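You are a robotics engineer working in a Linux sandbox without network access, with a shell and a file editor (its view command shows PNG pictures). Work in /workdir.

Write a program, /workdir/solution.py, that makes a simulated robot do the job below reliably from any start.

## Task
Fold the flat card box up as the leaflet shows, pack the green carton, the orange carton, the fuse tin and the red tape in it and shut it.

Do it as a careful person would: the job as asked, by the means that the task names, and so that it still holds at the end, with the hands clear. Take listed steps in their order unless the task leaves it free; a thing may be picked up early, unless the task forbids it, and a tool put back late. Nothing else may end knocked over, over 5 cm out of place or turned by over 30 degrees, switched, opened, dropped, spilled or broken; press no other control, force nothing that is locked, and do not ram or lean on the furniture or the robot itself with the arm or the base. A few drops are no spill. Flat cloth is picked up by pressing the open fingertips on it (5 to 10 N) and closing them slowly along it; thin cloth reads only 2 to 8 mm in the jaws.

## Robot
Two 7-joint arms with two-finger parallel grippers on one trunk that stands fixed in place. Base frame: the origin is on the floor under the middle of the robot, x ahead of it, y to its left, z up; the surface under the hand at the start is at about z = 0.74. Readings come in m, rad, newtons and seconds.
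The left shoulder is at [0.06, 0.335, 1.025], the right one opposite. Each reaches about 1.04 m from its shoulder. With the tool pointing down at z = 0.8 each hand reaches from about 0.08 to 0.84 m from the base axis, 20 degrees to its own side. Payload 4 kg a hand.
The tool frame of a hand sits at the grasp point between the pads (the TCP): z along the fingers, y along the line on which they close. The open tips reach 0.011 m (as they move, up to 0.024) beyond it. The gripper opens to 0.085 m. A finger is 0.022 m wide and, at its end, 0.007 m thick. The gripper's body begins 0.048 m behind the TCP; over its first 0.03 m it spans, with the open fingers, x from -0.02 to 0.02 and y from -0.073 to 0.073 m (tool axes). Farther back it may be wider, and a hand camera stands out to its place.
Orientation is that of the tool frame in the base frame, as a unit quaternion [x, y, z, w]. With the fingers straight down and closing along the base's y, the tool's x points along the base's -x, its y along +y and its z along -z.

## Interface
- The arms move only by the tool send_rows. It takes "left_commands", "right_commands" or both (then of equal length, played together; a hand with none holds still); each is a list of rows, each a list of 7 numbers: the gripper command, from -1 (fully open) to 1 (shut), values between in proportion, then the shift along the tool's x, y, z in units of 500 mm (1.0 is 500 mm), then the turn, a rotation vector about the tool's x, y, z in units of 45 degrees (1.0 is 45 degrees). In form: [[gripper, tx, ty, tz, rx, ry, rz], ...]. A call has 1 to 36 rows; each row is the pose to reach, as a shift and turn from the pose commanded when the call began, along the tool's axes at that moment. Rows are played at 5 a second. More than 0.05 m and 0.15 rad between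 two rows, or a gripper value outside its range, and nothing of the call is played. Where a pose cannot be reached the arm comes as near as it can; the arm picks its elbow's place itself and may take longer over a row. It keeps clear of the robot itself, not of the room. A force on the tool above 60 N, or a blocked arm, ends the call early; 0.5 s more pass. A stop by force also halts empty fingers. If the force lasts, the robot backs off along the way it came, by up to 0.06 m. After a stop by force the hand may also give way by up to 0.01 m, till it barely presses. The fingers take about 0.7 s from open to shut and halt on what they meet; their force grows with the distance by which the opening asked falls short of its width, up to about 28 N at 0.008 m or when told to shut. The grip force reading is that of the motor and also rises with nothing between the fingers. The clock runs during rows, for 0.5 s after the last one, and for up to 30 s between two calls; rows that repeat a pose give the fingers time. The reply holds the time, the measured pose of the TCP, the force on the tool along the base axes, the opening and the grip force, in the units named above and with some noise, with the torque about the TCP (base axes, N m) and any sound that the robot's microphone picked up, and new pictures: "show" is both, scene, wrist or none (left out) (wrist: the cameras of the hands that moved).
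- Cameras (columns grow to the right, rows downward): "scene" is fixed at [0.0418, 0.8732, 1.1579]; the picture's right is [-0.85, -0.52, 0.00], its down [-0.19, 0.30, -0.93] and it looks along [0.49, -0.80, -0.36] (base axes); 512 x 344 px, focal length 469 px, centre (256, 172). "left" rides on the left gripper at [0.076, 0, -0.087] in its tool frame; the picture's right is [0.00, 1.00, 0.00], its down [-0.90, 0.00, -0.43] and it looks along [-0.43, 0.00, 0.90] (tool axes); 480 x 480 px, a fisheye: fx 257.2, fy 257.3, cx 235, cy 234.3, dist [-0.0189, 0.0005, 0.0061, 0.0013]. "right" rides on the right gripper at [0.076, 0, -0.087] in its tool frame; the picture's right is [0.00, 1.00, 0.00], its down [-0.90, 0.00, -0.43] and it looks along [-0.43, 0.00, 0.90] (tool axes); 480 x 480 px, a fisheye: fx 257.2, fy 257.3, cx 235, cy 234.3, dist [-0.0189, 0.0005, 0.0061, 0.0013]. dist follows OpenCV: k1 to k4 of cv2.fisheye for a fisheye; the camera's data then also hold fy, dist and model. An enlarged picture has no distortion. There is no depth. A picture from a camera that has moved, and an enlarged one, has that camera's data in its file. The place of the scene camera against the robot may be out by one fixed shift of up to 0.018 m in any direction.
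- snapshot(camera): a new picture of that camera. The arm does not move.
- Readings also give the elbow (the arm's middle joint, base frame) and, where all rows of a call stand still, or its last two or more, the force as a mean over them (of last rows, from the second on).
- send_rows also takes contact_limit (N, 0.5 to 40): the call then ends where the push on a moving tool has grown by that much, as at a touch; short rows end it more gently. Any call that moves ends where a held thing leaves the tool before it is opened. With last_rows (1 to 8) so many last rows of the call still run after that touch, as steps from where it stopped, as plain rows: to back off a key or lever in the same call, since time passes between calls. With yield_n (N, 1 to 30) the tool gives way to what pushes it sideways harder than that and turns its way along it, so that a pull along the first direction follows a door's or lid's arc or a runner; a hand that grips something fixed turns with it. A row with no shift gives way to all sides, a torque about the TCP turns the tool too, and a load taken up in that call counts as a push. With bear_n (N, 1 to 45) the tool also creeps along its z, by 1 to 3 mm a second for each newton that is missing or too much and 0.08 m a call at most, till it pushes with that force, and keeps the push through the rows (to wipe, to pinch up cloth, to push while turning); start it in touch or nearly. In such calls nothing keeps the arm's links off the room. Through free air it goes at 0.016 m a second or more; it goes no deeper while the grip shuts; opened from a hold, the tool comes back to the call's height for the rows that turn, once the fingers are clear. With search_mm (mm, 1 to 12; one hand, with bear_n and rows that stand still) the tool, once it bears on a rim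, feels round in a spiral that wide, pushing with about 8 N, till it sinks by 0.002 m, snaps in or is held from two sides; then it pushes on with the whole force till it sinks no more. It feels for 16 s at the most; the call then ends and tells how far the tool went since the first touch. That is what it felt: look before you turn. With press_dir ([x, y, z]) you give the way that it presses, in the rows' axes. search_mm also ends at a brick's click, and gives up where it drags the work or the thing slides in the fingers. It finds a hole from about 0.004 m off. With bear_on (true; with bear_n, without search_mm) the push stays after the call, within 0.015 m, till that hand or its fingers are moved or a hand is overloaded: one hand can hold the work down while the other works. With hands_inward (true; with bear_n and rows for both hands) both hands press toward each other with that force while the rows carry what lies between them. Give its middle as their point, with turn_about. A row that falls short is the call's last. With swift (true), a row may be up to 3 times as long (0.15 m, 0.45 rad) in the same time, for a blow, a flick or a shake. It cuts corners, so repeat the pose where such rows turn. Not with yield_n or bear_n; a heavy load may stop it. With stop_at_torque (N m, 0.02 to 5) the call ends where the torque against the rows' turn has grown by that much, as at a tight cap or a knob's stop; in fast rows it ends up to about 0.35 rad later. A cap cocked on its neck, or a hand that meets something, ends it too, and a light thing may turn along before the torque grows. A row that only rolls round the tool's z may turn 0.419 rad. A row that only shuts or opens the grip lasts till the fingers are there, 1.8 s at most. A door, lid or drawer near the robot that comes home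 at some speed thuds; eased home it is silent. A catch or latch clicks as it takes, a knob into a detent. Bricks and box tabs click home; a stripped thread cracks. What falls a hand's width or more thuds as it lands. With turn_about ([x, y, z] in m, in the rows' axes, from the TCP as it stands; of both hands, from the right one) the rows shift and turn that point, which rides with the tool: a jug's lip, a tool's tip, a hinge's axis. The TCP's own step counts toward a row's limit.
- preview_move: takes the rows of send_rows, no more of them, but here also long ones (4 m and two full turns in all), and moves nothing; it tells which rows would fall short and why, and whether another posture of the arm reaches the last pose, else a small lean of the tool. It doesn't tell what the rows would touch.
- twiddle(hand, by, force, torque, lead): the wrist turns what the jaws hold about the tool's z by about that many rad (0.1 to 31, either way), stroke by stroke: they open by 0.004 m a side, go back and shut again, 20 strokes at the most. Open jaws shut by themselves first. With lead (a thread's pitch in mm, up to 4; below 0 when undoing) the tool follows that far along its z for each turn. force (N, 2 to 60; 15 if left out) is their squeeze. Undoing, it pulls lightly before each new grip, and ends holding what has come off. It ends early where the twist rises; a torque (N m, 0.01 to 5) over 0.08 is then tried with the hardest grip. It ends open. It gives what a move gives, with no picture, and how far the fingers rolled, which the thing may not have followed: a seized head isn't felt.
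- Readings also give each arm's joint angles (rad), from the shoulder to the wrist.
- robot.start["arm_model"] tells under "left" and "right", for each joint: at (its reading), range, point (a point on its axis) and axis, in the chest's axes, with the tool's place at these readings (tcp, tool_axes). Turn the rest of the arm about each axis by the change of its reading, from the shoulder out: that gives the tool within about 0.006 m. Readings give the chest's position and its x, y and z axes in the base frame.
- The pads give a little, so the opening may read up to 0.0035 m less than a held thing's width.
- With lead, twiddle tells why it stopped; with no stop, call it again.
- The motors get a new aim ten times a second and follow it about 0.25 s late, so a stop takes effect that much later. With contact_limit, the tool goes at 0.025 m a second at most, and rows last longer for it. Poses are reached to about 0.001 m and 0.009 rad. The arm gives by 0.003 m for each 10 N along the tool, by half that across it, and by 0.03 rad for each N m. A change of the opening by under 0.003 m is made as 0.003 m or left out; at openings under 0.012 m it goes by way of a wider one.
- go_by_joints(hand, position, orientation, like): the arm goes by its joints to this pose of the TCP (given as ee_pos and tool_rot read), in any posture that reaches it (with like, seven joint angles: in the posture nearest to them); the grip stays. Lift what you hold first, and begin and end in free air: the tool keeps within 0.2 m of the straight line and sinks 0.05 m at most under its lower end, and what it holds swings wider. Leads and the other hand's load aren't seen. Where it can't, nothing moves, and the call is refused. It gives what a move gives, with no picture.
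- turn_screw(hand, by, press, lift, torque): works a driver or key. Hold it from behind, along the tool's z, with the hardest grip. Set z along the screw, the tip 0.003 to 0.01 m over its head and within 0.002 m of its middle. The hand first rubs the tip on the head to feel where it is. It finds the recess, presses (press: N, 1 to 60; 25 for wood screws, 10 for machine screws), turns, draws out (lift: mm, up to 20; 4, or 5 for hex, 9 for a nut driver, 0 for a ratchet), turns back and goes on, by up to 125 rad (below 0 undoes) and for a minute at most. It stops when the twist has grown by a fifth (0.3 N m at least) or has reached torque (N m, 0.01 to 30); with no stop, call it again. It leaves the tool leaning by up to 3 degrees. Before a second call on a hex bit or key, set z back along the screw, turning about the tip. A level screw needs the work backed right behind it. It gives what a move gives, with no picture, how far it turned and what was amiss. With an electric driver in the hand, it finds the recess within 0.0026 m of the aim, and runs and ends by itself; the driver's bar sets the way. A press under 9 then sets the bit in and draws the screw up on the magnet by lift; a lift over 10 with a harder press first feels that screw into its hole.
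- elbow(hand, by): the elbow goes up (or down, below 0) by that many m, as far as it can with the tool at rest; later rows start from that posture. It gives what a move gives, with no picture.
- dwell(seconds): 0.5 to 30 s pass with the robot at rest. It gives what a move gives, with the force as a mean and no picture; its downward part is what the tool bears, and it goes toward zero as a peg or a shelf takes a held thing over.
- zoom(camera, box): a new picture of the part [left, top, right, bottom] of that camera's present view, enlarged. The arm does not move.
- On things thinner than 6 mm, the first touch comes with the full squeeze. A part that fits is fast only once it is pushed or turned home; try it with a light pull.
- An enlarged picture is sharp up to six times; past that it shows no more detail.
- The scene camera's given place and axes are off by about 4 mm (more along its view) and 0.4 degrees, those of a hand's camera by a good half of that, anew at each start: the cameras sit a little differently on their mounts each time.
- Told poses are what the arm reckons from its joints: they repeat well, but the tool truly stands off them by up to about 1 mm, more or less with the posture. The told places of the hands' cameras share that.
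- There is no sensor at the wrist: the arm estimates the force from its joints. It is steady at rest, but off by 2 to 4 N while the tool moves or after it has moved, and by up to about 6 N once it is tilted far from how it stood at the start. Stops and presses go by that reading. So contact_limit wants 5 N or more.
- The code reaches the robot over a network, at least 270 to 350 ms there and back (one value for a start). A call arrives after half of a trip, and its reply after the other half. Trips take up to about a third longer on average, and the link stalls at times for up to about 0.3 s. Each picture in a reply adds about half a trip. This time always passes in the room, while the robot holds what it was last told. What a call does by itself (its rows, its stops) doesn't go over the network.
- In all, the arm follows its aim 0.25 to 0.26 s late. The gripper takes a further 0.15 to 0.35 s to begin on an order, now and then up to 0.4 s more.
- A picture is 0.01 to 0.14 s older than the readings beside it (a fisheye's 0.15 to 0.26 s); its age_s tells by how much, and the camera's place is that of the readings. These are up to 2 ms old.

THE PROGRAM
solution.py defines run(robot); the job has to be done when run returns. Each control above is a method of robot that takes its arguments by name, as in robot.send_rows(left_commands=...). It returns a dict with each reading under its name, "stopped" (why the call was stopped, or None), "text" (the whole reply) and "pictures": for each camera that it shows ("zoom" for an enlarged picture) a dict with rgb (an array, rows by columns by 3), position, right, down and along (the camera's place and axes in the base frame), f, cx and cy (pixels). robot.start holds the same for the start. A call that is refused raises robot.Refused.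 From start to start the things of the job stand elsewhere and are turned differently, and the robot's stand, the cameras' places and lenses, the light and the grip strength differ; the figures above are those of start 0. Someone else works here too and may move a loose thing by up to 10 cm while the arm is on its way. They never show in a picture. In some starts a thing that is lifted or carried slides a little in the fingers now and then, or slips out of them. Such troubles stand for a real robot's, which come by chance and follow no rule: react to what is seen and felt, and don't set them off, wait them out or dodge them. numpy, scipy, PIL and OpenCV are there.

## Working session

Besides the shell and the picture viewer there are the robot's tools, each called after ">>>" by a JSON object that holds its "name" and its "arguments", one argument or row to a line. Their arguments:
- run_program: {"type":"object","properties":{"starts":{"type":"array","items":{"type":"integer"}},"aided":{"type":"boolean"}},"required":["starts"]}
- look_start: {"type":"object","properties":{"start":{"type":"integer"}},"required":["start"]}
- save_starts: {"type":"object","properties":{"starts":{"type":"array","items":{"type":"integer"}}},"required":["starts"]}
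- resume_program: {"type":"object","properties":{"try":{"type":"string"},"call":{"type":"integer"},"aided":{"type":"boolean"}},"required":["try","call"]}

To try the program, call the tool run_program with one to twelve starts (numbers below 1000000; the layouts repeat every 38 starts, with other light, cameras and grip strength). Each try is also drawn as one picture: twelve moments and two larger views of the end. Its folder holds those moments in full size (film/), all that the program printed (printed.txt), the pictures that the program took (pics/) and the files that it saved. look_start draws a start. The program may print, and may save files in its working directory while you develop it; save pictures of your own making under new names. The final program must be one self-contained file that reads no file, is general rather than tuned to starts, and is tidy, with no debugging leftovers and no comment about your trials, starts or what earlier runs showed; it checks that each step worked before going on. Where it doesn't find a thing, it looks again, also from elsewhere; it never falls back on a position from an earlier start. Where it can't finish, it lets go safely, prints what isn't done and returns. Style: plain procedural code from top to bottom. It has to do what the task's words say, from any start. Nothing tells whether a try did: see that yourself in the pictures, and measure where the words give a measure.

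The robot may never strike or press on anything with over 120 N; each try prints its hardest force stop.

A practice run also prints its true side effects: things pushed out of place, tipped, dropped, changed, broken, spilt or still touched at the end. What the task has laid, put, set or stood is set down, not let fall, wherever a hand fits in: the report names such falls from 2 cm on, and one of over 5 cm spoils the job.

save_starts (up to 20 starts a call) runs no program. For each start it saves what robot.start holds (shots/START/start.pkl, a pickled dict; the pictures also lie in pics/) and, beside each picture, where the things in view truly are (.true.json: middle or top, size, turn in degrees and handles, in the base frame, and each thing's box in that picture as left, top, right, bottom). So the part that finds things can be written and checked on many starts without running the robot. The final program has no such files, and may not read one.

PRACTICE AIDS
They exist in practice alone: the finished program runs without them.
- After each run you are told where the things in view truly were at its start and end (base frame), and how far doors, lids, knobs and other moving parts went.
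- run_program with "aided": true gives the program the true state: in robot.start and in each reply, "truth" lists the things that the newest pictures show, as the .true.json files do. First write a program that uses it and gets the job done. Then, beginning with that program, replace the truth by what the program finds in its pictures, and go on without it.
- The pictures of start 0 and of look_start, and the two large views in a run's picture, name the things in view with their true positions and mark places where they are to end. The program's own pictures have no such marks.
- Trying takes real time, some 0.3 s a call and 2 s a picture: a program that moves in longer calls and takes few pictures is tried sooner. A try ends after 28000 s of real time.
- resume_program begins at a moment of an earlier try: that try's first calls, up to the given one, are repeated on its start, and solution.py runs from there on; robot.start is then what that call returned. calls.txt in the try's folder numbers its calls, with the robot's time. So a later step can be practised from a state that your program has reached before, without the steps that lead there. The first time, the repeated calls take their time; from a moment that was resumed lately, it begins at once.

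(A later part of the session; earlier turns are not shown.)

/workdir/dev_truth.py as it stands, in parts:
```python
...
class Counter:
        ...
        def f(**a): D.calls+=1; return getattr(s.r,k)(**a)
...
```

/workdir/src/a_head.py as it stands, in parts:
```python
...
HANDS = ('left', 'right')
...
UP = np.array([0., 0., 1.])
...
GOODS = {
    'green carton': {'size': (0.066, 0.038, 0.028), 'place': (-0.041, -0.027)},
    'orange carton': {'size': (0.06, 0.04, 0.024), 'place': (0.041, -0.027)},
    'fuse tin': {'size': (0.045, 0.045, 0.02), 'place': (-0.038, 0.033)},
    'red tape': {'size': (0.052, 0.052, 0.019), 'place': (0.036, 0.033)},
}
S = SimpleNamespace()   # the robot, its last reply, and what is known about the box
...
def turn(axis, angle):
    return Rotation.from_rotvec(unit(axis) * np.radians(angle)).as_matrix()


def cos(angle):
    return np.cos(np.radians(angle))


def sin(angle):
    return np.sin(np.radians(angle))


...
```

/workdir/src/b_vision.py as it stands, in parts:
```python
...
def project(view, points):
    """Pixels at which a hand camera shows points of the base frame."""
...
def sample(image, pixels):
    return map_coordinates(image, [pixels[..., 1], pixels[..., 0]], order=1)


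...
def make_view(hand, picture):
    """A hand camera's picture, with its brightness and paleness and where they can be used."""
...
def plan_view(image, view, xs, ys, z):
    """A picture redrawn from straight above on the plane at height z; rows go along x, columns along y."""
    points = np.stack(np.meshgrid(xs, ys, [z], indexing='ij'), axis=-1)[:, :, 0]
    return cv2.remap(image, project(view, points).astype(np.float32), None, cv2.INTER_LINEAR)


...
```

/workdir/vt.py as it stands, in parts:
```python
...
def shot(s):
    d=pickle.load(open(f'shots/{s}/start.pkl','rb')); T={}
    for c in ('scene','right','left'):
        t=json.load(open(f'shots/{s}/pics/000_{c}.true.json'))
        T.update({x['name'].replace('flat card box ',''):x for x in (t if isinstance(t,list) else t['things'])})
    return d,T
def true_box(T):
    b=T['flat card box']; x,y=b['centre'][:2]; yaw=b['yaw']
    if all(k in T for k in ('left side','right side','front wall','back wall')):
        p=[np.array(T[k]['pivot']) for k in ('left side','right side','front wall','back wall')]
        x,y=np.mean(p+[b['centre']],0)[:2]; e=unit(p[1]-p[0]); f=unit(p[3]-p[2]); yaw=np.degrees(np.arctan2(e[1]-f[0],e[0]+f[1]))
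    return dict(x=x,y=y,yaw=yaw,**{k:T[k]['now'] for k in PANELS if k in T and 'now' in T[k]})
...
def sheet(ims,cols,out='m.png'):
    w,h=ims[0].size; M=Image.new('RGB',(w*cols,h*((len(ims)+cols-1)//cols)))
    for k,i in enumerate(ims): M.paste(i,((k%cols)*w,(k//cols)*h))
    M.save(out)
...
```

```bash
cd /workdir && cat src/f_pack.py src/g_run.py dev_truth.py mk.sh rs.sh vt.py t6.py
```

```text
# ---------------------------------------------------------------- packing

def pack(name, attempt):
    """Takes one of the goods from where it lies and sets it down at its place in the box."""
    size, place = GOODS[name]['size'], GOODS[name]['place']
    carton = 'carton' in name
    good = find_good(name)
    roll = (good['yaw'] - 225) % 180 + 225 if carton else 270
    axes = lean(OWN_SIDE['right'], 0, np.array([cos(roll), sin(roll), 0]))
    width = size[1]
    foot = good['foot']
    travel({'right': pose(foot + UP * 0.08, axes, width + 0.02)}, 0.11)
    move('right', pose(foot + UP * 0.04, axes, width + 0.02), rest=1)
    settle('right')
    grasp = pose(foot + UP * 0.004, axes, width - 0.0025)
    move('right', (*grasp[:2], S.aim['right'][2]), step=0.01, contact_limit=8)
    move('right', grasp, rest=5)
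    probe('grip')
    axes = lean(OWN_SIDE['right'], 0, box_way(1, 0) if carton else box_way(0, -1))
    spot = box_point(*place, CARD + 0.004)
    travel({'right': pose(spot, axes, width - 0.0025)}, 0.1, carrying=True, step=0.03, swing=0.1)
    move('right', pose(spot + UP * 0.012, axes, width - 0.0025), step=0.015, carrying=True, rest=1)
    move('right', pose(spot - UP * 0.002, axes, width - 0.0025), step=0.003, contact_limit=6)
    probe('down')
    move('right', (*S.aim['right'][:2], 1 - 2 * (width + 0.01) / STROKE), rest=4)
    rise('right', 0.11)


# ---------------------------------------------------------------- shutting

def on_flap(gape, flap, push):
    """The right fingertips on the outside of the flap of a lid that is `gape` degrees from shut."""
    back = box_way(0, 1)
    axes = lean(-back, 25, box_way(1, 0))
    point = (box_point(0, 0.0815, 0.0459) + rising(back, 180 - gape) * 0.152 + rising(back, 180 - gape + flap) * 0.023
             + rising(back, 90 - gape + flap) * (CARD / 2 - push))
    return pose(point - jaw_way(axes, back) * 0.0065, axes)


def shut_lid(attempt):
    """Leaflet step 8: the left hand swings the lid over, the right tucks the flap in and pushes the lid down."""
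    across, back = box_way(1, 0), box_way(0, 1)

    def pushing(wall, lid):
        return behind_lid(wall, lid, 45 - lid / 9, 0.075 - 0.015 * (wall - 35) / 55 - 0.012 * lid / 90)

    stop = pose(box_point(0, -0.089, 0.02), lean(-back, 35, across))
    travel({'right': shifted(stop, -back * 0.01)})
    move('right', shifted(stop, -back * 0.01), stop)
    get_behind_lid(S.box['back wall'] - 10)
    move('left', *(pushing(a, 0) for a in np.linspace(35, 90, 10)), step=0.025)
    probe('up')
    move('left', *(pushing(90, a) for a in np.linspace(0, 55, 10)), step=0.012)
    probe('lid55')
    move('right', shifted(stop, UP * 0.02 - back * 0.02), shifted(stop, UP * 0.04 - back * 0.06),
         shifted(stop, UP * 0.1 - back * 0.06))
    move('left', *(pushing(90, a) for a in (55, 62, 68)), step=0.012, rest=1)
    probe('lid68')
    move('right', on_flap(22, 50, -0.03), on_flap(22, 50, 0), on_flap(21, 56, 0.001), step=0.015, rest=1)
    backing = pose(box_point(0, 0.093, 0.034), lean(back, 25, back))
    move('left', shifted(S.aim['left'], UP * 0.03 + back * 0.02), shifted(backing, back * 0.03 + UP * 0.06),
         shifted(backing, back * 0.03))
    move('left', backing, step=0.01)
    probe('backed')
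    move('right', *(on_flap(21 - 2 * t, 56 + 47 * t, 0.001 + 0.007 * t) for t in np.linspace(0, 1, 8)), step=0.006, rest=1)
    probe('fold')
    move('right', *(on_flap(gape, 103, 0.008) for gape in np.linspace(19, 11, 6)), step=0.006, rest=1)
    probe('tuck')
    move('right', on_flap(11, 103, -0.012), step=0.006)
    probe('free')
    shut = pose(box_point(0, -0.055, 0.0495), lean(-back, 10, across))
    move('right', shifted(shut, UP * 0.05 - back * 0.035), shifted(shut, UP * 0.045))
    move('right', shut, step=0.008, rest=2)
    probe('down')
    move('left', shifted(backing, back * 0.03))
    S.box.update({'back wall': 88, 'lid': 92, 'lid flap': 90})
    inspect('right', ['back wall', 'lid'])
    require(S.box['back wall'] + S.box['lid'] > 175, 'the lid does not stay shut')


# ---------------------------------------------------------------- the job

def require(condition, trouble):
    if not condition:
        raise Failed(trouble)


def do(step, *what):
    """Does a step. Where it fails, lets go, looks at the box afresh and tries again."""
    for attempt in range(3):
        try:
            return step(*what, attempt)
        except Failed as trouble:
            last = trouble
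            recover()
    raise last


def recover():
    for hand in HANDS:
        rise(hand, 0.2)


def run(robot):
    S.robot, S.reply, S.heard = robot, robot.start, []
    S.aim = {hand: (*measured(hand), -1.) for hand in HANDS}
    S.mount_error = {hand: np.zeros(6) for hand in HANDS}
    tuck_elbow()
    survey()
    first, second = ('left', 'right') if box_point(-0.15, 0)[0] > 0.3 else ('right', 'left')
    do(fold_side, first)
    do(bring_by_side, first)
    do(fold_side, second)
    do(fold_ears, 'back', 165, 72)
    do(fold_ears, 'front', 165, 76)
    do(lock_front)
    do(fold_ears, 'back', 180, 88)
    do(bring_by_front)
    for side in SIDES:
        do(fold_wing, side)
    do(fold_flap)
    do(raise_back)
    for name in GOODS:
        do(pack, name)
    do(shut_lid)


# ======== development only
import pickle
D=SimpleNamespace(T={},n=0,probe=True,tag='')
def log(*a):
    open('log.txt','a').write(' '.join(str(np.round(x,4)) if isinstance(x,(np.ndarray,float)) else str(x) for x in a)+'\n')
def absorb(r):
    now={t['name'].replace('flat card box ',''):t for t in r.get('truth',[])}; D.T.update(now); D.now=now
def true_box():
    T=D.now; b=D.T['flat card box']; x,y=b['centre'][:2]; yaw=b['yaw']
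    if all(k in T for k in ('left side','right side','front wall','back wall')):
        p=[np.array(T[k]['pivot']) for k in ('left side','right side','front wall','back wall')]
        x,y=np.mean(p+[b['centre']],0)[:2]; e=unit(p[1]-p[0]); f=unit(p[3]-p[2]); yaw=np.degrees(np.arctan2(e[1]-f[0],e[0]+f[1]))
    return dict(x=x,y=y,yaw=yaw,**{k:D.T[k]['now'] if k in D.T else 0 for k in PANELS if k!='floor'})
def short(k): return ''.join(w[0] for w in k.split()).upper() if ' ' in k else k
def show(tag):
    b=true_box(); old=getattr(D,'shown',{}); D.shown=b
    log(tag,'' if tag.startswith('   .') else '(%.3f,%.3f,%.1f)'%(b['x'],b['y'],b['yaw']),'tilt%d'%D.T['flat card box']['tilt'] if D.T['flat card box']['tilt'] else '',
        ' '.join('%s=%.0f'%(short(k),b[k]) for k in PANELS if k!='floor' and abs(b[k]-old.get(k,0))>1.5))
def probe(tag):
    if not D.probe: return
    r=S.robot.snapshot(camera='scene'); absorb(r); h=D.last
    p,R=measured(h); q=(p+R[:,2]*0.024-box_point(0,0))@turn(UP,S.box['yaw'])*1e3
    show('   .%s F%s w%.1f tip%s'%(tag,np.round(S.reply[h+'_ft_force']).astype(int),S.reply[h+'_width']*1e3,np.round(q).astype(int)))
def grab(hand,tag,panels=()):
    r=S.robot.snapshot(camera=hand); absorb(r); pic=r['pictures'][hand]; D.n+=1
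    pickle.dump(dict(hand=hand,pic=pic,truth=true_box(),T=D.T,seen=list(D.now),prior=dict(getattr(S,'box',{})),panels=panels,tag=tag),open('look%03d.pkl'%D.n,'wb'))
    return pic
def look_at_box(hand,panels=()):
    grab(hand,D.tag,panels); S.box=true_box()
    if panels: show('  look%d'%D.n)
def survey():
    absorb(S.robot.start); S.box=true_box(); show('start')
    S.board_edge=-0.065
    if 'small goods board' in D.T:
        B=D.T['small goods board']; S.board_edge=B['centre'][1]+abs(sin(B['yaw']))*.085+abs(cos(B['yaw']))*.12
    log('q',S.reply['right_joint angles'],S.reply['left_joint angles'])
    for hand in HANDS:
        for roll,height in ((270,.2),(330,.12),(390,.2),(450,.12))[::1 if hand=='left' else -1]:
            way=np.array([cos(roll),sin(roll),0])
            travel({hand:overhead(hand,np.array([np.clip(S.box['x'],.42,.54),min(S.box['y'],.1) if hand=='right' else max(S.box['y'],0.),TABLE+height]),roll),other(hand):parked(other(hand))},.1)
            if hand=='left' or roll==270: tuck_elbow()
            grab(hand,'cal')
def find_good(name):
    g=D.T[name]
    travel({'right':pose(np.array([*g['centre'][:2],TABLE+.16])+(0,.03,0),lean(OWN_SIDE['right'],0,OWN_SIDE['right']),STROKE)})
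    grab('right','good'); g=D.T[name]
    return dict(foot=np.array([*g['centre'][:2],g['foot_top_z'][0]]),yaw=g['yaw'])
_mh=move_hands
def move_hands(paths,**k):
    D.last=list(paths)[0]
    try: return _mh(paths,**k)
    finally:
        extra=[l for l in S.reply['text'].split('\n') if not l.startswith(('left_','right_','chest','clock')) and 'joints allow' not in l and 'stops so far' not in l and 'changed by as much' not in l and 'left the tool' not in l and l.strip()]
        e=S.reply['right_elbow'][1]; q=[S.reply[h+'_joint angles'][6] for h in HANDS]
        if e<-0.385 or max(np.abs(q))>2.95: log('     elbow',e,q)
        if extra: log('     >',' | '.join(extra)[:200])
def do(step,*what):
    for attempt in range(D.tries):
        D.tag=step.__name__; log(step.__name__,*what,attempt or '','call',D.calls)
        try: return step(*what,attempt)
        except Failed as trouble:
            log('  FAILED',trouble); last=trouble
            if attempt<D.tries-1: recover()
    raise last
D.tries=2
_run=run
def run(robot):
    try: _run(robot)
    except Failed as e: log('GAVE UP',e)

D.calls=0
class Counter:
    def __init__(s,r): s.r=r; s.start=r.start; s.Refused=r.Refused
    def __getattr__(s,k):
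        def f(**a): D.calls+=1; return getattr(s.r,k)(**a)
        return f
def run(robot):
    try: _run(Counter(robot))
    except Failed as e: log('GAVE UP',e)
def resume(robot,calls,edge=-0.065):
    D.calls=calls; robot=Counter(robot); S.robot=robot; S.heard=[]; S.board_edge=edge; D.n=100
    S.reply=robot.snapshot(camera='scene'); absorb(S.reply); S.reply=robot.dwell(seconds=0.5)
    S.aim={h:(*measured(h),1. if S.reply[h+'_width']<0.012 else float(np.clip(1-2*S.reply[h+'_width']/STROKE,-1,1))) for h in HANDS}
    S.mount_error={h:np.zeros(6) for h in HANDS}; S.box=true_box(); show('resume')
PLAN=[(fold_side,'left'),(bring_by_side,'left'),(fold_side,'right'),(fold_ears,'back',165,72),(fold_ears,'front',165,76),(lock_front,),(fold_ears,'back',180,88),(bring_by_front,),(fold_wing,'left'),(fold_wing,'right'),(fold_flap,),(raise_back,),*((pack,n) for n in GOODS),(shut_lid,)]

_te=tuck_elbow
def tuck_elbow():
    a=S.reply['right_joint angles'][2],S.reply['right_elbow'][1]; c=D.calls; _te()
    if D.calls>c: log('     tuck',a,'->',S.reply['right_joint angles'][2],S.reply['right_elbow'][1])
#!/bin/bash
cd /workdir; cat src/*.py "$@" > solution.py; python3 -m py_compile solution.py && wc -l solution.py
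#!/bin/bash
# rs.sh call from to [edge] : build a resume program running PLAN[from:to]
cat > /workdir/x_res.py <<F
def run(robot):
    resume(robot,$1,${4:--0.065})
    try:
        for s in PLAN[$2:$3]: do(*s)
    except Failed as e: log('GAVE UP',e)
F
/workdir/mk.sh ${DEV:-dev_truth.py} x_res.py
import pickle,json,time,sys,glob
exec(open('src/a_head.py').read()+open('src/b_vision.py').read())
from PIL import Image,ImageDraw
def shot(s):
    d=pickle.load(open(f'shots/{s}/start.pkl','rb')); T={}
    for c in ('scene','right','left'):
        t=json.load(open(f'shots/{s}/pics/000_{c}.true.json'))
        T.update({x['name'].replace('flat card box ',''):x for x in (t if isinstance(t,list) else t['things'])})
    return d,T
def true_box(T):
    b=T['flat card box']; x,y=b['centre'][:2]; yaw=b['yaw']
    if all(k in T for k in ('left side','right side','front wall','back wall')):
        p=[np.array(T[k]['pivot']) for k in ('left side','right side','front wall','back wall')]
        x,y=np.mean(p+[b['centre']],0)[:2]; e=unit(p[1]-p[0]); f=unit(p[3]-p[2]); yaw=np.degrees(np.arctan2(e[1]-f[0],e[0]+f[1]))
    return dict(x=x,y=y,yaw=yaw,**{k:T[k]['now'] for k in PANELS if k in T and 'now' in T[k]})
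def overlay(view,box,k=2):
    im=Image.fromarray(np.clip(view.rgb-8,0,255).astype(np.uint8)).resize((480*k,480*k),Image.BICUBIC); D=ImageDraw.Draw(im)
    px,seen=visible_edges(box,view); c=contrast(view,px[seen],[-1,0,1])[0].max(axis=1)
    for (a,b),v in zip(px[seen],c):
        D.line([*((a*.8+b*.2+.5)*k),*((a*.2+b*.8+.5)*k)],fill=(0,255,0) if v>.2 else (0,128,255) if v>.12 else (255,0,0))
    return im
FLAT={k:0 for k in PANELS if k!='floor'}
def looks(run): return [pickle.load(open(f,'rb')) for f in sorted(glob.glob(f'runs/{run}/look*.pkl'))]
def sheet(ims,cols,out='m.png'):
    w,h=ims[0].size; M=Image.new('RGB',(w*cols,h*((len(ims)+cols-1)//cols)))
    for k,i in enumerate(ims): M.paste(i,((k%cols)*w,(k//cols)*h))
    M.save(out)
def calib(L):
    S.mount_error={h:np.zeros(6) for h in HANDS}
    views=[make_view(l['hand'],l['pic']) for l in L if l['tag']=='cal']; t=L[0]['truth']
    b=refine(dict(t,x=t['x']+.003,y=t['y']-.003),views,calibrate=True)
    return b,t,views
def err(b,t): return '%.1f,%.1f,%.1f'%((b['x']-t['x'])*1e3,(b['y']-t['y'])*1e3,b['yaw']-t['yaw'])
RUNS=['036_start0','038_start13','038_start17','038_start33']
from vt import *
def merit(box, view):
    pixels, seen = visible_edges(box, view)
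    pixels = pixels[seen]
    marks = np.clip((contrast(view, pixels, [-1, 0, 1])[0].max(axis=1) - 0.06) / 0.14, 0, 1)
    start, along = pixels[:, 0], pixels[:, 1] - pixels[:, 0]
    apart = pixels.mean(axis=1)[:, None] - start
    share = np.clip(np.sum(apart * along, axis=2) / np.sum(along ** 2, axis=1), 0, 1)
    crowd = np.sum(np.linalg.norm(apart - share[..., None] * along, axis=2) < 2.5, axis=1)
    return np.sum((marks - 0.4) / np.maximum(crowd, 1) * np.minimum(np.linalg.norm(along,axis=1)/12,1))
def states(name):
    if name.endswith('side'):
        sd=name.split()[0]
        return [{name:a,sd+' front ear':e,sd+' back ear':e} for a in range(0,103,3) for e in ((0,) if a<84 else (0,-20,-40))]
    if name=='front wall':
        return [dict(zip(('front wall','wall top','inner wall'),v)) for v in [(0,0,0),(2,12,2),(2,25,2),(4,45,3),(6,63,4),(20,63,4),(35,63,4),(45,64,4),(52,66,34),(60,66,50),(90,94,86)]]
    if name=='back wall':
        return [{name:a,'lid':0} for a in range(0,50,2)]+[{name:b,'lid':l} for b in (70,78,84,88) for l in range(20,96,3)]
    return [{name:a} for a in range(-60 if 'ear' in name else 0,112,2)]
if __name__=='__main__':
  for r in RUNS:
    L=looks(r); b,t,views=calib(L); print(r,'cal',err(b,t))
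    if r==RUNS[0]: L=L[:12]+looks('037_start0')
    out=[];pe=[]
    for n,l in enumerate(L):
        if l['tag'] in('cal','good'): continue
        v=make_view(l['hand'],l['pic']); t=l['truth']; box=dict(l['prior']); box['x']+=.002; box['y']-=.002
        box=refine(box,[v])
        P=[p for p in l['panels'] if p not in('wall top','inner wall','lid') and not(l['tag']=='fold_side' and 'ear' in p)]
        for p in P:
            st=states(p); m=np.array([merit({**box,**s},v) for s in st]); k=m.argmax(); box.update(st[k])
            far=[abs(s[p]-st[k][p])+abs(s.get('lid',0)-st[k].get('lid',0))>12 for s in st]; k2=np.where(far,m,-99).argmax()
            out.append([p,st[k][p],m[k]-m[k2],st[k2][p]])
        box=refine(box,[v],l['panels'],reaches=(3,2,2))
        for o in out[len(out)-len(P):] if P else []: o+=[box[o[0]],t[o[0]]]
        pe.append(err(box,t)+'(%.2f)'%support(box,[v]).mean())
    print('  ',' | '.join('%s %d>%.0f t%.0f m%.1f@%d'%(''.join(w[0] for w in p.split()).upper(),a,f,t,m,a2) for p,a,m,a2,f,t in out)); print('  ',' '.join(pe))
```

```bash
cd /workdir && for f in t3.py t4.py t5.py t7.py t8.py; do echo "## $f"; cat $f; done; ls runs | tail -8; ls shots | wc -l; ls runs/038_start13 | head -60 | tr '\n' ' '
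```

```text
## t3.py
from vt import *
for r in RUNS:
    L=looks(r); t0=time.time(); b,t,views=calib(L)
    print(r,err(b,t),{h:np.round(e,2).tolist() for h,e in S.mount_error.items()},'%.1fs'%(time.time()-t0))
    print('   ',' '.join(err(refine(b,[v]),b)+'(%.2f)'%support(b,[v]).mean() for v in views))
ims=[]
for n,l in enumerate(L):
    if l['panels']:
        im=overlay(make_view(l['hand'],l['pic']),l['truth'],1).crop((60,0,420,360)); ImageDraw.Draw(im).text((2,2),'%d %s'%(n,l['tag']),fill=(255,255,0)); ims.append(im)
sheet(ims,4)
## t4.py
from vt import *
from collections import defaultdict
res=defaultdict(list)
for r in RUNS:
    L=looks(r); b,t,views=calib(L)
    for v in views:
        px,seen=visible_edges(t,v); offs=np.arange(-4,4.1,.25)
        f,n=contrast(v,px[seen],offs); f=gaussian_filter1d(f,3,axis=1); o=offs[f.argmax(1)]
        E=edge_lines(t,v.position)[seen].mean(1); out=EDGES.outward[seen]@turn(UP,t['yaw']).T
        k=np.sum((project(v,E+out*.001)-project(v,E))*n,1)
        for p,w,e,m,s in zip(EDGES.panel[seen],EDGES.outward[seen],EDGES.ends[seen],o/k,f.max(1)):
            if s>.15: res[p,tuple(np.round(w[:2],1))].append(m)
print('; '.join('%s %s %.1f'%(p,[float(x) for x in w],np.median(v)) for (p,w),v in sorted(res.items())))
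T=L[0]['T']; R=turn(UP,t['yaw'])
for k,v in T.items():
    if 'pivot' in v: print(k,np.round((np.array(v['pivot'])-(t['x'],t['y'],.74))@R*1e3,1),np.round((np.array(v['centre'])-(t['x'],t['y'],.74))@R*1e3,1),v['size'])
## t5.py
from vt import *
from collections import defaultdict
P=defaultdict(list)
def add(T):
    if not all(k in T for k in ('left side','right side','front wall','back wall')): return
    t=true_box(T); R=turn(UP,t['yaw'])
    for k,v in T.items():
        if 'pivot' in v and abs(v['now'])<.5 or k in('flat card box','inside'):
            P[k].append(np.r_[(np.array(v.get('pivot',v.get('centre',v.get('top'))))-(t['x'],t['y'],.74))@R,(np.array(v.get('centre',v.get('top')))-(t['x'],t['y'],.74))@R]*1e3)
for s in range(38): add(shot(s)[1])
for r in RUNS: add(looks(r)[7]['T'])
for k,v in P.items(): print(k,len(v),np.round(np.mean(v,0),1).tolist())
print(looks(RUNS[1])[7]['T']['left side'])
## t7.py
from vt import *
import vt
D_=[]
vt.INNER,vt.OUTER,vt.APRIOR=0,0,.05
for r in RUNS:
    L=looks(r); b,t,views=calib(L); off=np.array([b[k]-t[k] for k in('x','y','yaw')])
    if r==RUNS[0]: L=L[:12]+looks('037_start0')
    D_.append([(l,make_view(l['hand'],l['pic']),off) for l in L if l['tag'] not in('cal','good','shut_lid')])
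for I,O,A in ((0,0,None),(0,0,.25),(1,.7,.25),(1,0,.25),(.6,.6,.25),(1,.7,.6)):
    vt.INNER,vt.OUTER,vt.APRIOR=I,O,A or 0; rng=np.random.default_rng(0); E={0:[],1:[]}; AE=[]
    for d in D_:
        for l,v,off in d:
            t=l['truth']; fold=[k for k in FLAT if abs(t[k])>10]; box={**t,**{k:t[k]+rng.normal()*2.5 for k in fold}}; box['x']+=.002; box['y']-=.002
            b=refine(box,[v],fold if A else ())
            E[int(bool(l['panels']))].append((np.array([b[k]-t[k] for k in('x','y','yaw')])-off)*(1e3,1e3,1)); AE+=[b[k]-t[k] for k in l['panels']]
    print(I,O,A,*['mean%s sd%s max%s'%tuple(np.round(f(E[k],0),1) for f in(np.mean,np.std,lambda e,a:np.abs(e).max(a))) for k in (1,0)],'ang %.1f %.1f'%(np.mean(AE),np.std(AE)))
## t8.py
from vt import *
ims=[]
for r in ['037_start0']+RUNS[1:]:
    for l in looks(r):
        if l['tag']=='good':
            ims.append(Image.fromarray(l['pic']['rgb']).crop((90,40,400,300)))
            if '13' in r: print({k:(v['centre'],v['yaw']) for k,v in l['T'].items() if k in GOODS})
sheet(ims[:1]+ims[3:10]+ims[12:14]+ims[15:17],4)
033_start0
034_start0
035_start0
036_start0
037_start0
038_start13
038_start17
038_start33
38
calls.txt film film.png log.txt look001.pkl look002.pkl look003.pkl look004.pkl look005.pkl look006.pkl look007.pkl look008.pkl look009.pkl look010.pkl look011.pkl look012.pkl look013.pkl look014.pkl look015.pkl look016.pkl look017.pkl look018.pkl look019.pkl look020.pkl look021.pkl look022.pkl look023.pkl look024.pkl look025.pkl look026.pkl look027.pkl look028.pkl look029.pkl look030.pkl look031.pkl look032.pkl look033.pkl look034.pkl look035.pkl look036.pkl look037.pkl look038.pkl pics printed.txt solution.py 
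```

```bash
cd /workdir && for f in t1.py t2.py; do echo "## $f"; cat $f; done; python3 - <<'E'
from vt import *
for s in range(38):
    d,T=shot(s); b=true_box(T); B=T.get('small goods board')
    print(s,'box %.2f %.2f %.0f'%(b['x'],b['y'],b['yaw']),'board',B and (np.round(B['centre'][:2],2).tolist(),round(B['yaw'])),'L',np.round(d['left_ee_pos'],2).tolist(),'R',np.round(d['right_ee_pos'],2).tolist(),'q3 %.1f q7 %.1f'%(d['right_joint angles'][2],d['right_joint angles'][6]))
print(set(T))
E
```

```text
## t1.py
from vt import *
out=[]
for s in range(38):
    d,T=shot(s); S.mount_error={h:np.zeros(6) for h in HANDS}; t0=time.time()
    views=[make_view(h,d['pictures'][h]) for h in HANDS]
    b=search(dict(FLAT,x=.5,y=.08,yaw=0),views,.24,np.arange(-180,180,2)); t1=time.time()
    b2=refine(b,views[:1]); tb=true_box(T)
    out.append('%d (%.2f,%.2f,%.0f) e=%.0f,%.0f,%.1f s%.2f'%(s,tb['x'],tb['y'],tb['yaw'],(b2['x']-tb['x'])*1e3,(b2['y']-tb['y'])*1e3,b2['yaw']-tb['yaw'],support(b2,views[:1]).mean()))
    if s in(17,22): overlay(views[0],b2).save(f'o{s}.png')
print('\n'.join(' | '.join(out[i:i+3]) for i in range(0,38,3))); print(t1-t0,time.time()-t1,len(EDGES.panel))
## t2.py
from vt import *
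for s in range(38):
    d,T=shot(s); tb=true_box(T); B=T['small goods board']
    if s==0:
        for k in ('small goods board','green carton','red tape','fuse tin','orange carton'): print({a:b for a,b in T[k].items() if a!='box'})
    c=np.array(B['centre'][:2]); R=turn(UP,B['yaw'])[:2,:2]; sz=np.array(B['size'][:2])/2
    left=max((c+R@(sz*(i,j)))[1] for i in(-1,1) for j in (-1,1))
    G=[T[k] for k in ('green carton','orange carton','fuse tin','red tape')]
    gy=max(g['centre'][1] for g in G)
    def poly(g):
        c=np.array(g['centre'][:2]); R=turn(UP,g['yaw'])[:2,:2]; sz=np.array(g['size'][:2])/2
        if 'carton' in g['name']: return np.array([c+R@(sz*(i,j)) for i in np.linspace(-1,1,21) for j in np.linspace(-1,1,21)])
        return np.array([c+sz[0]*np.array([cos(a),sin(a)]) for a in range(0,360,6)])
    P=[poly(g) for g in G]
    gap=min(np.linalg.norm(P[i][:,None]-P[j],axis=2).min() for i in range(4) for j in range(i))
    print(s,'(%.2f,%.2f,%.0f)'%(tb['x'],tb['y'],tb['yaw']),'L%.0f d%.0f gap%.0f'%(left*1e3,(left-gy)*1e3,gap*1e3),'x%.2f-%.2f'%(min(g['centre'][0] for g in G),max(g['centre'][0] for g in G)),end=' | ' if s%3<2 else '\n')
0 box 0.54 0.19 -12 board ([0.47, -0.22], 146) L [0.44, 0.13, 1.07] R [0.47, -0.28, 1.02] q3 -0.7 q7 2.8
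1 box 0.51 -0.04 -90 board ([0.43, -0.3], -84) L [0.38, 0.0, 1.04] R [0.43, -0.45, 1.04] q3 0.9 q7 -2.6
2 box 0.49 0.08 47 board None L [0.46, 0.05, 0.98] R [0.49, -0.3, 1.04] q3 1.2 q7 -2.7
3 box 0.52 0.14 -116 board None L [0.52, 0.16, 1.02] R [0.51, -0.34, 1.08] q3 1.1 q7 -2.7
4 box 0.39 0.14 -46 board None L [0.38, 0.02, 0.99] R [0.41, -0.47, 1.08] q3 0.7 q7 -2.6
5 box 0.62 0.17 -20 board ([0.57, -0.24], -126) L [0.53, 0.12, 1.02] R [0.47, -0.27, 1.0] q3 -0.7 q7 2.7
6 box 0.62 0.16 -1 board ([0.57, -0.16], -79) L [0.45, 0.1, 1.06] R [0.54, -0.32, 0.99] q3 0.9 q7 -2.8
7 box 0.50 0.11 -22 board ([0.42, -0.22], 53) L [0.45, 0.09, 1.04] R [0.47, -0.28, 1.07] q3 -0.8 q7 2.8
8 box 0.52 0.06 -93 board ([0.36, -0.26], -178) L [0.37, 0.05, 1.04] R [0.49, -0.37, 1.02] q3 1.1 q7 -2.6
9 box 0.42 0.15 -100 board ([0.39, -0.25], 38) L [0.38, 0.02, 1.02] R [0.47, -0.4, 1.05] q3 1.2 q7 -2.5
10 box 0.43 0.11 37 board ([0.37, -0.32], -162) L [0.54, 0.01, 1.08] R [0.43, -0.42, 1.07] q3 1.1 q7 -2.6
11 box 0.41 0.14 14 board ([0.37, -0.22], -46) L [0.44, 0.14, 1.05] R [0.48, -0.25, 1.03] q3 -1.0 q7 2.6
12 box 0.40 0.16 -83 board ([0.38, -0.23], 115) L [0.45, 0.1, 1.08] R [0.46, -0.4, 1.03] q3 1.1 q7 -2.6
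13 box 0.44 0.10 -125 board ([0.36, -0.17], -101) L [0.45, 0.08, 1.05] R [0.47, -0.28, 1.03] q3 -0.8 q7 2.8
14 box 0.48 0.08 -64 board ([0.46, -0.27], -162) L [0.38, 0.03, 1.02] R [0.51, -0.36, 0.99] q3 0.9 q7 -2.7
15 box 0.52 0.11 -101 board ([0.43, -0.29], -42) L [0.53, 0.09, 1.02] R [0.5, -0.38, 1.0] q3 0.9 q7 -2.7
16 box 0.44 0.12 20 board ([0.4, -0.22], -86) L [0.44, 0.13, 1.04] R [0.52, -0.27, 0.99] q3 -1.0 q7 2.6
17 box 0.37 0.09 11 board ([0.38, -0.3], 177) L [0.38, 0.02, 1.01] R [0.32, -0.33, 1.04] q3 -1.1 q7 -2.3
18 box 0.45 0.13 1 board ([0.4, -0.19], 173) L [0.53, 0.1, 1.01] R [0.48, -0.26, 1.01] q3 -1.0 q7 2.6
19 box 0.50 0.08 -6 board ([0.5, -0.34], 86) L [0.37, 0.04, 1.03] R [0.49, -0.39, 1.06] q3 1.0 q7 -2.7
20 box 0.43 0.12 5 board ([0.36, -0.22], -46) L [0.45, 0.1, 1.06] R [0.48, -0.26, 1.01] q3 -0.7 q7 2.7
21 box 0.55 -0.00 -66 board ([0.46, -0.36], 43) L [0.38, -0.02, 1.04] R [0.52, -0.48, 1.04] q3 1.0 q7 -2.4
22 box 0.37 0.21 -79 board ([0.39, -0.16], -88) L [0.51, 0.19, 0.99] R [0.5, -0.22, 0.98] q3 -0.8 q7 2.5
23 box 0.47 0.04 -113 board ([0.47, -0.25], 91) L [0.38, 0.02, 1.0] R [0.52, -0.35, 1.0] q3 -1.2 q7 2.6
24 box 0.56 0.13 5 board ([0.47, -0.26], -48) L [0.45, 0.07, 1.04] R [0.53, -0.33, 0.97] q3 0.9 q7 -2.8
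25 box 0.42 0.04 -116 board None L [0.46, 0.03, 0.98] R [0.48, -0.38, 1.03] q3 1.2 q7 -2.6
26 box 0.52 0.16 -59 board ([0.43, -0.24], 110) L [0.53, 0.14, 1.03] R [0.51, -0.37, 0.98] q3 1.3 q7 -2.4
27 box 0.48 0.18 -2 board None L [0.51, 0.18, 0.99] R [0.53, -0.4, 0.99] q3 1.2 q7 -2.4
28 box 0.43 0.08 -63 board ([0.39, -0.25], 95) L [0.54, 0.07, 1.07] R [0.48, -0.4, 1.08] q3 1.0 q7 -2.7
29 box 0.61 0.14 1 board ([0.56, -0.25], 94) L [0.43, 0.15, 1.07] R [0.53, -0.33, 1.0] q3 0.9 q7 -2.8
30 box 0.46 0.03 -93 board None L [0.46, 0.06, 0.99] R [0.49, -0.39, 1.01] q3 1.4 q7 -2.4
31 box 0.42 0.06 -98 board ([0.37, -0.22], 171) L [0.45, 0.08, 1.07] R [0.57, -0.38, 0.99] q3 1.2 q7 -2.5
32 box 0.43 0.10 -59 board ([0.45, -0.22], -89) L [0.53, 0.11, 1.03] R [0.49, -0.39, 1.04] q3 0.9 q7 -2.7
33 box 0.51 0.11 -74 board ([0.44, -0.22], -155) L [0.45, 0.08, 1.07] R [0.48, -0.25, 1.03] q3 -1.0 q7 2.6
34 box 0.47 0.06 -34 board ([0.4, -0.31], -167) L [0.38, -0.01, 1.01] R [0.54, -0.44, 1.03] q3 1.2 q7 -2.4
35 box 0.61 0.09 45 board None L [0.54, 0.09, 0.98] R [0.49, -0.39, 1.06] q3 1.0 q7 -2.7
36 box 0.44 0.04 -102 board ([0.41, -0.27], 73) L [0.54, 0.06, 1.08] R [0.43, -0.46, 1.0] q3 1.0 q7 -2.5
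37 box 0.48 0.14 -9 board ([0.41, -0.3], 4) L [0.45, 0.11, 1.08] R [0.51, -0.36, 1.02] q3 0.9 q7 -2.7
{'left back ear', 'wall top', 'red tape', 'inside', 'left front ear', 'orange carton', 'green carton', 'flat card box', 'right side', 'left side', 'inner wall', 'fuse tin', 'front wall', 'back wall', 'right front ear', 'small goods board'}
```

```bash
cd /workdir && python3 - <<'E'
from vt import *
ims=[]
S.mount_error={h:np.zeros(6) for h in HANDS}
for s in range(38):
    d,T=shot(s); v=make_view('right',d['pictures']['right'])
    c=np.mean([T[k]['centre'][:2] for k in GOODS if k in T],0)
    g=np.arange(-.14,.14,.28/170)
    im=Image.fromarray(np.clip(plan_view(v.rgb,v,c[0]-g,c[1]-g,.765)-8,0,255).astype(np.uint8)); ImageDraw.Draw(im).text((2,2),str(s),fill=(0,0,255)); ims.append(im)
sheet(ims,8)
E
```

```text
(no output)
```

View /workdir/m.png

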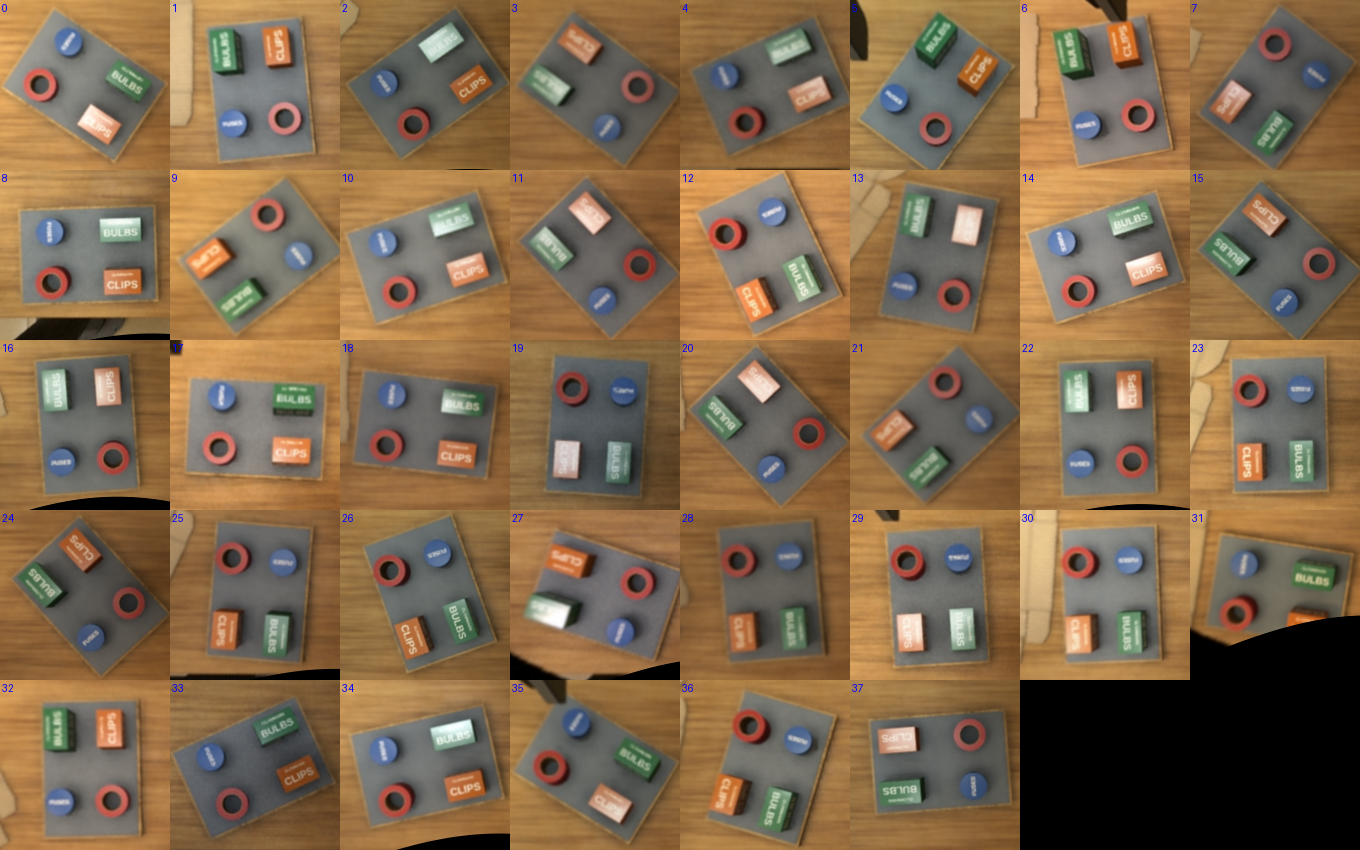

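```bash
cd /workdir && cat > t9.py <<'E'
from vt import *
from collections import defaultdict
S.mount_error={h:np.zeros(6) for h in HANDS}
R=defaultdict(list); sizes=defaultdict(set); tp=[]
for s in range(38):
    d,T=shot(s); v=make_view('right',d['pictures']['right'])
    ok=v.clear>0; wood=np.median(v.rgb[100:380,60:420][ok[100:380,60:420]],axis=0)
    R['woodrgb'].append(wood/wood[0]*100)
    def add(k,P):
        px=project(v,np.array(P)); c=np.stack([sample(v.rgb[...,i],px) for i in range(3)],-1)-8
        if c.max()<=0: return
        hsv=cv2.cvtColor(np.float32(c[None]).clip(0)/255,cv2.COLOR_RGB2HSV)[0]; h=(hsv[:,0]+60)%360-60
        R[k].append([*np.percentile(h,[20,50,80]),*np.percentile(hsv[:,1]*100,[20,50,80]),np.median(hsv[:,2])/wood[0]*25500])
    for k in GOODS:
        if k not in T: continue
        g=T[k]; sizes[k].add(tuple(g['size'])); c=np.array([*g['centre'][:2],g['foot_top_z'][1]]); a,b=g['size'][:2]
        if 'carton' in k: add(k,[c+turn(UP,g['yaw'])@(i*a,j*b,0) for i in np.linspace(-.38,.38,9) for j in np.linspace(-.35,.35,7)])
        else: add(k,[c+r*np.array([cos(t),sin(t),0]) for t in range(0,360,15) for r in ((.02,) if 'tape' in k else (.008,.016))])
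    c=np.mean([T[k]['centre'] for k in GOODS if k in T],0); c[2]=.751
    add('board',[c+(i,j,0) for i in np.linspace(-.012,.012,5) for j in np.linspace(-.012,.012,5)])
    add('wood',[c+.17*np.array([cos(t),sin(t),0]) for t in range(-90,40,3)])
    v=make_view('left',d['pictures']['left']); b=T['flat card box']['centre']
    add('card',[np.array(b)+(i,j,0) for i in np.linspace(-.06,.06,5) for j in np.linspace(-.06,.06,5)])
    G=[T[k]['centre'][1] for k in GOODS if k in T]; B=T.get('small goods board')
    rag=[t for k,t in T.items() if 'rag' in k or 'cloth' in k]
    tp.append('%d e%s g%.0f%s'%(s,'%.0f'%(1e3*(B['centre'][1]+abs(sin(B['yaw']))*B['size'][0]/2+abs(cos(B['yaw']))*B['size'][1]/2)) if B else '?',max(G)*1e3,' rag%s'%np.round(rag[0]['centre'][:2],2) if rag else ''))
for k,v in R.items(): print(k,*[np.round(f(v,axis=0)).astype(int) for f in (np.min,np.median,np.max)])
print(dict(sizes)); print(' | '.join(tp)); print(T['small goods board'])
E
python3 t9.py; grep -h -A1 "grip\|^pack" runs/038_start33/log.txt | head -30
```

```text
woodrgb [100  72  39] [100  76  47] [100  81  54]
green carton [ 51  93 107   2   6   9  71] [110 119 126  15  20  27  99] [153 163 173  28  38  48 161]
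orange carton [0 0 0 0 0 0 0] [ 22  24  26  42  50  61 135] [ 28  29  31  54  71  83 162]
fuse tin [213 215 215   7  23  32  73] [218 219 221  23  39  44  94] [226 227 232  38  53  58 110]
red tape [-1  1  3 30 37 41 91] [  5   6   9  55  59  61 108] [ 10  11  18  68  72  74 131]
board [-47 -34 -25   2   2   2  64] [55 57 61  4  5  6 73] [207 212 219  17  18  18  84]
wood [28 29 30 49 55 56 85] [ 31  32  33  58  60  62 101] [ 35  36  37  62  63  68 118]
card [32 33 33 28 29 30 95] [ 35  36  36  41  42  43 130] [ 44  44  51  50  51  51 177]
{'green carton': {(0.066, 0.038, 0.028)}, 'orange carton': {(0.06, 0.04, 0.024)}, 'fuse tin': {(0.045, 0.045, 0.02)}, 'red tape': {(0.052, 0.052, 0.019)}}
0 e-71 g-149 | 1 e-206 g-255 | 2 e? g-158 | 3 e? g-168 | 4 e? g-197 | 5 e-100 g-172 | 6 e-49 g-102 | 7 e-81 g-150 | 8 e-139 g-206 | 9 e-102 g-174 | 10 e-181 g-255 | 11 e-75 g-147 | 12 e-98 g-165 | 13 e-64 g-118 | 14 e-129 g-204 | 15 e-142 g-214 | 16 e-123 g-170 | 17 e-171 g-238 | 18 e-57 g-126 | 19 e-244 g-291 | 20 e-72 g-144 | 21 e-213 g-285 | 22 e-73 g-118 | 23 e-165 g-209 | 24 e-113 g-183 | 25 e? g-201 | 26 e-122 g-185 | 27 e? g-117 | 28 e-153 g-201 | 29 e-159 g-207 | 30 e? g-168 | 31 e-89 g-161 | 32 e-131 g-175 | 33 e-79 g-156 | 34 e-177 g-250 | 35 e? g-203 | 36 e-158 g-216 | 37 e-170 g-231
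{'name': 'small goods board', 'centre': [0.406, -0.296, 0.745], 'size': [0.17, 0.24, 0.011], 'yaw': 4.0, 'tilt': 0, 'foot_top_z': [0.74, 0.751], 'box': [-12, 100, 101, 210]}
pack green carton  call 282
   .grip F[0 0 0] w37.6 tip[  -9 -314   14]   
   .down F[0 1 1] w37.6 tip[-40 -28   6]   
pack orange carton  call 296
   .grip F[0 0 1] w39.6 tip[ -85 -350   13]   
   .down F[1 0 2] w39.6 tip[ 41 -28   5]   
pack fuse tin  call 311
   .grip F[1 2 0] w44.8 tip[ -57 -208   14]   
  FAILED the thing slipped out of the fingers
pack fuse tin 1 call 322
   .grip F[-1  0  0] w44.4 tip[  22 -116    2]   
   .down F[2 2 2] w44.4 tip[-38  32   5]   
pack red tape  call 336
   .grip F[0 1 0] w51.6 tip[-134 -243   12]   
   .down F[-2  0  5] w51.6 tip[37 34  4]   
```

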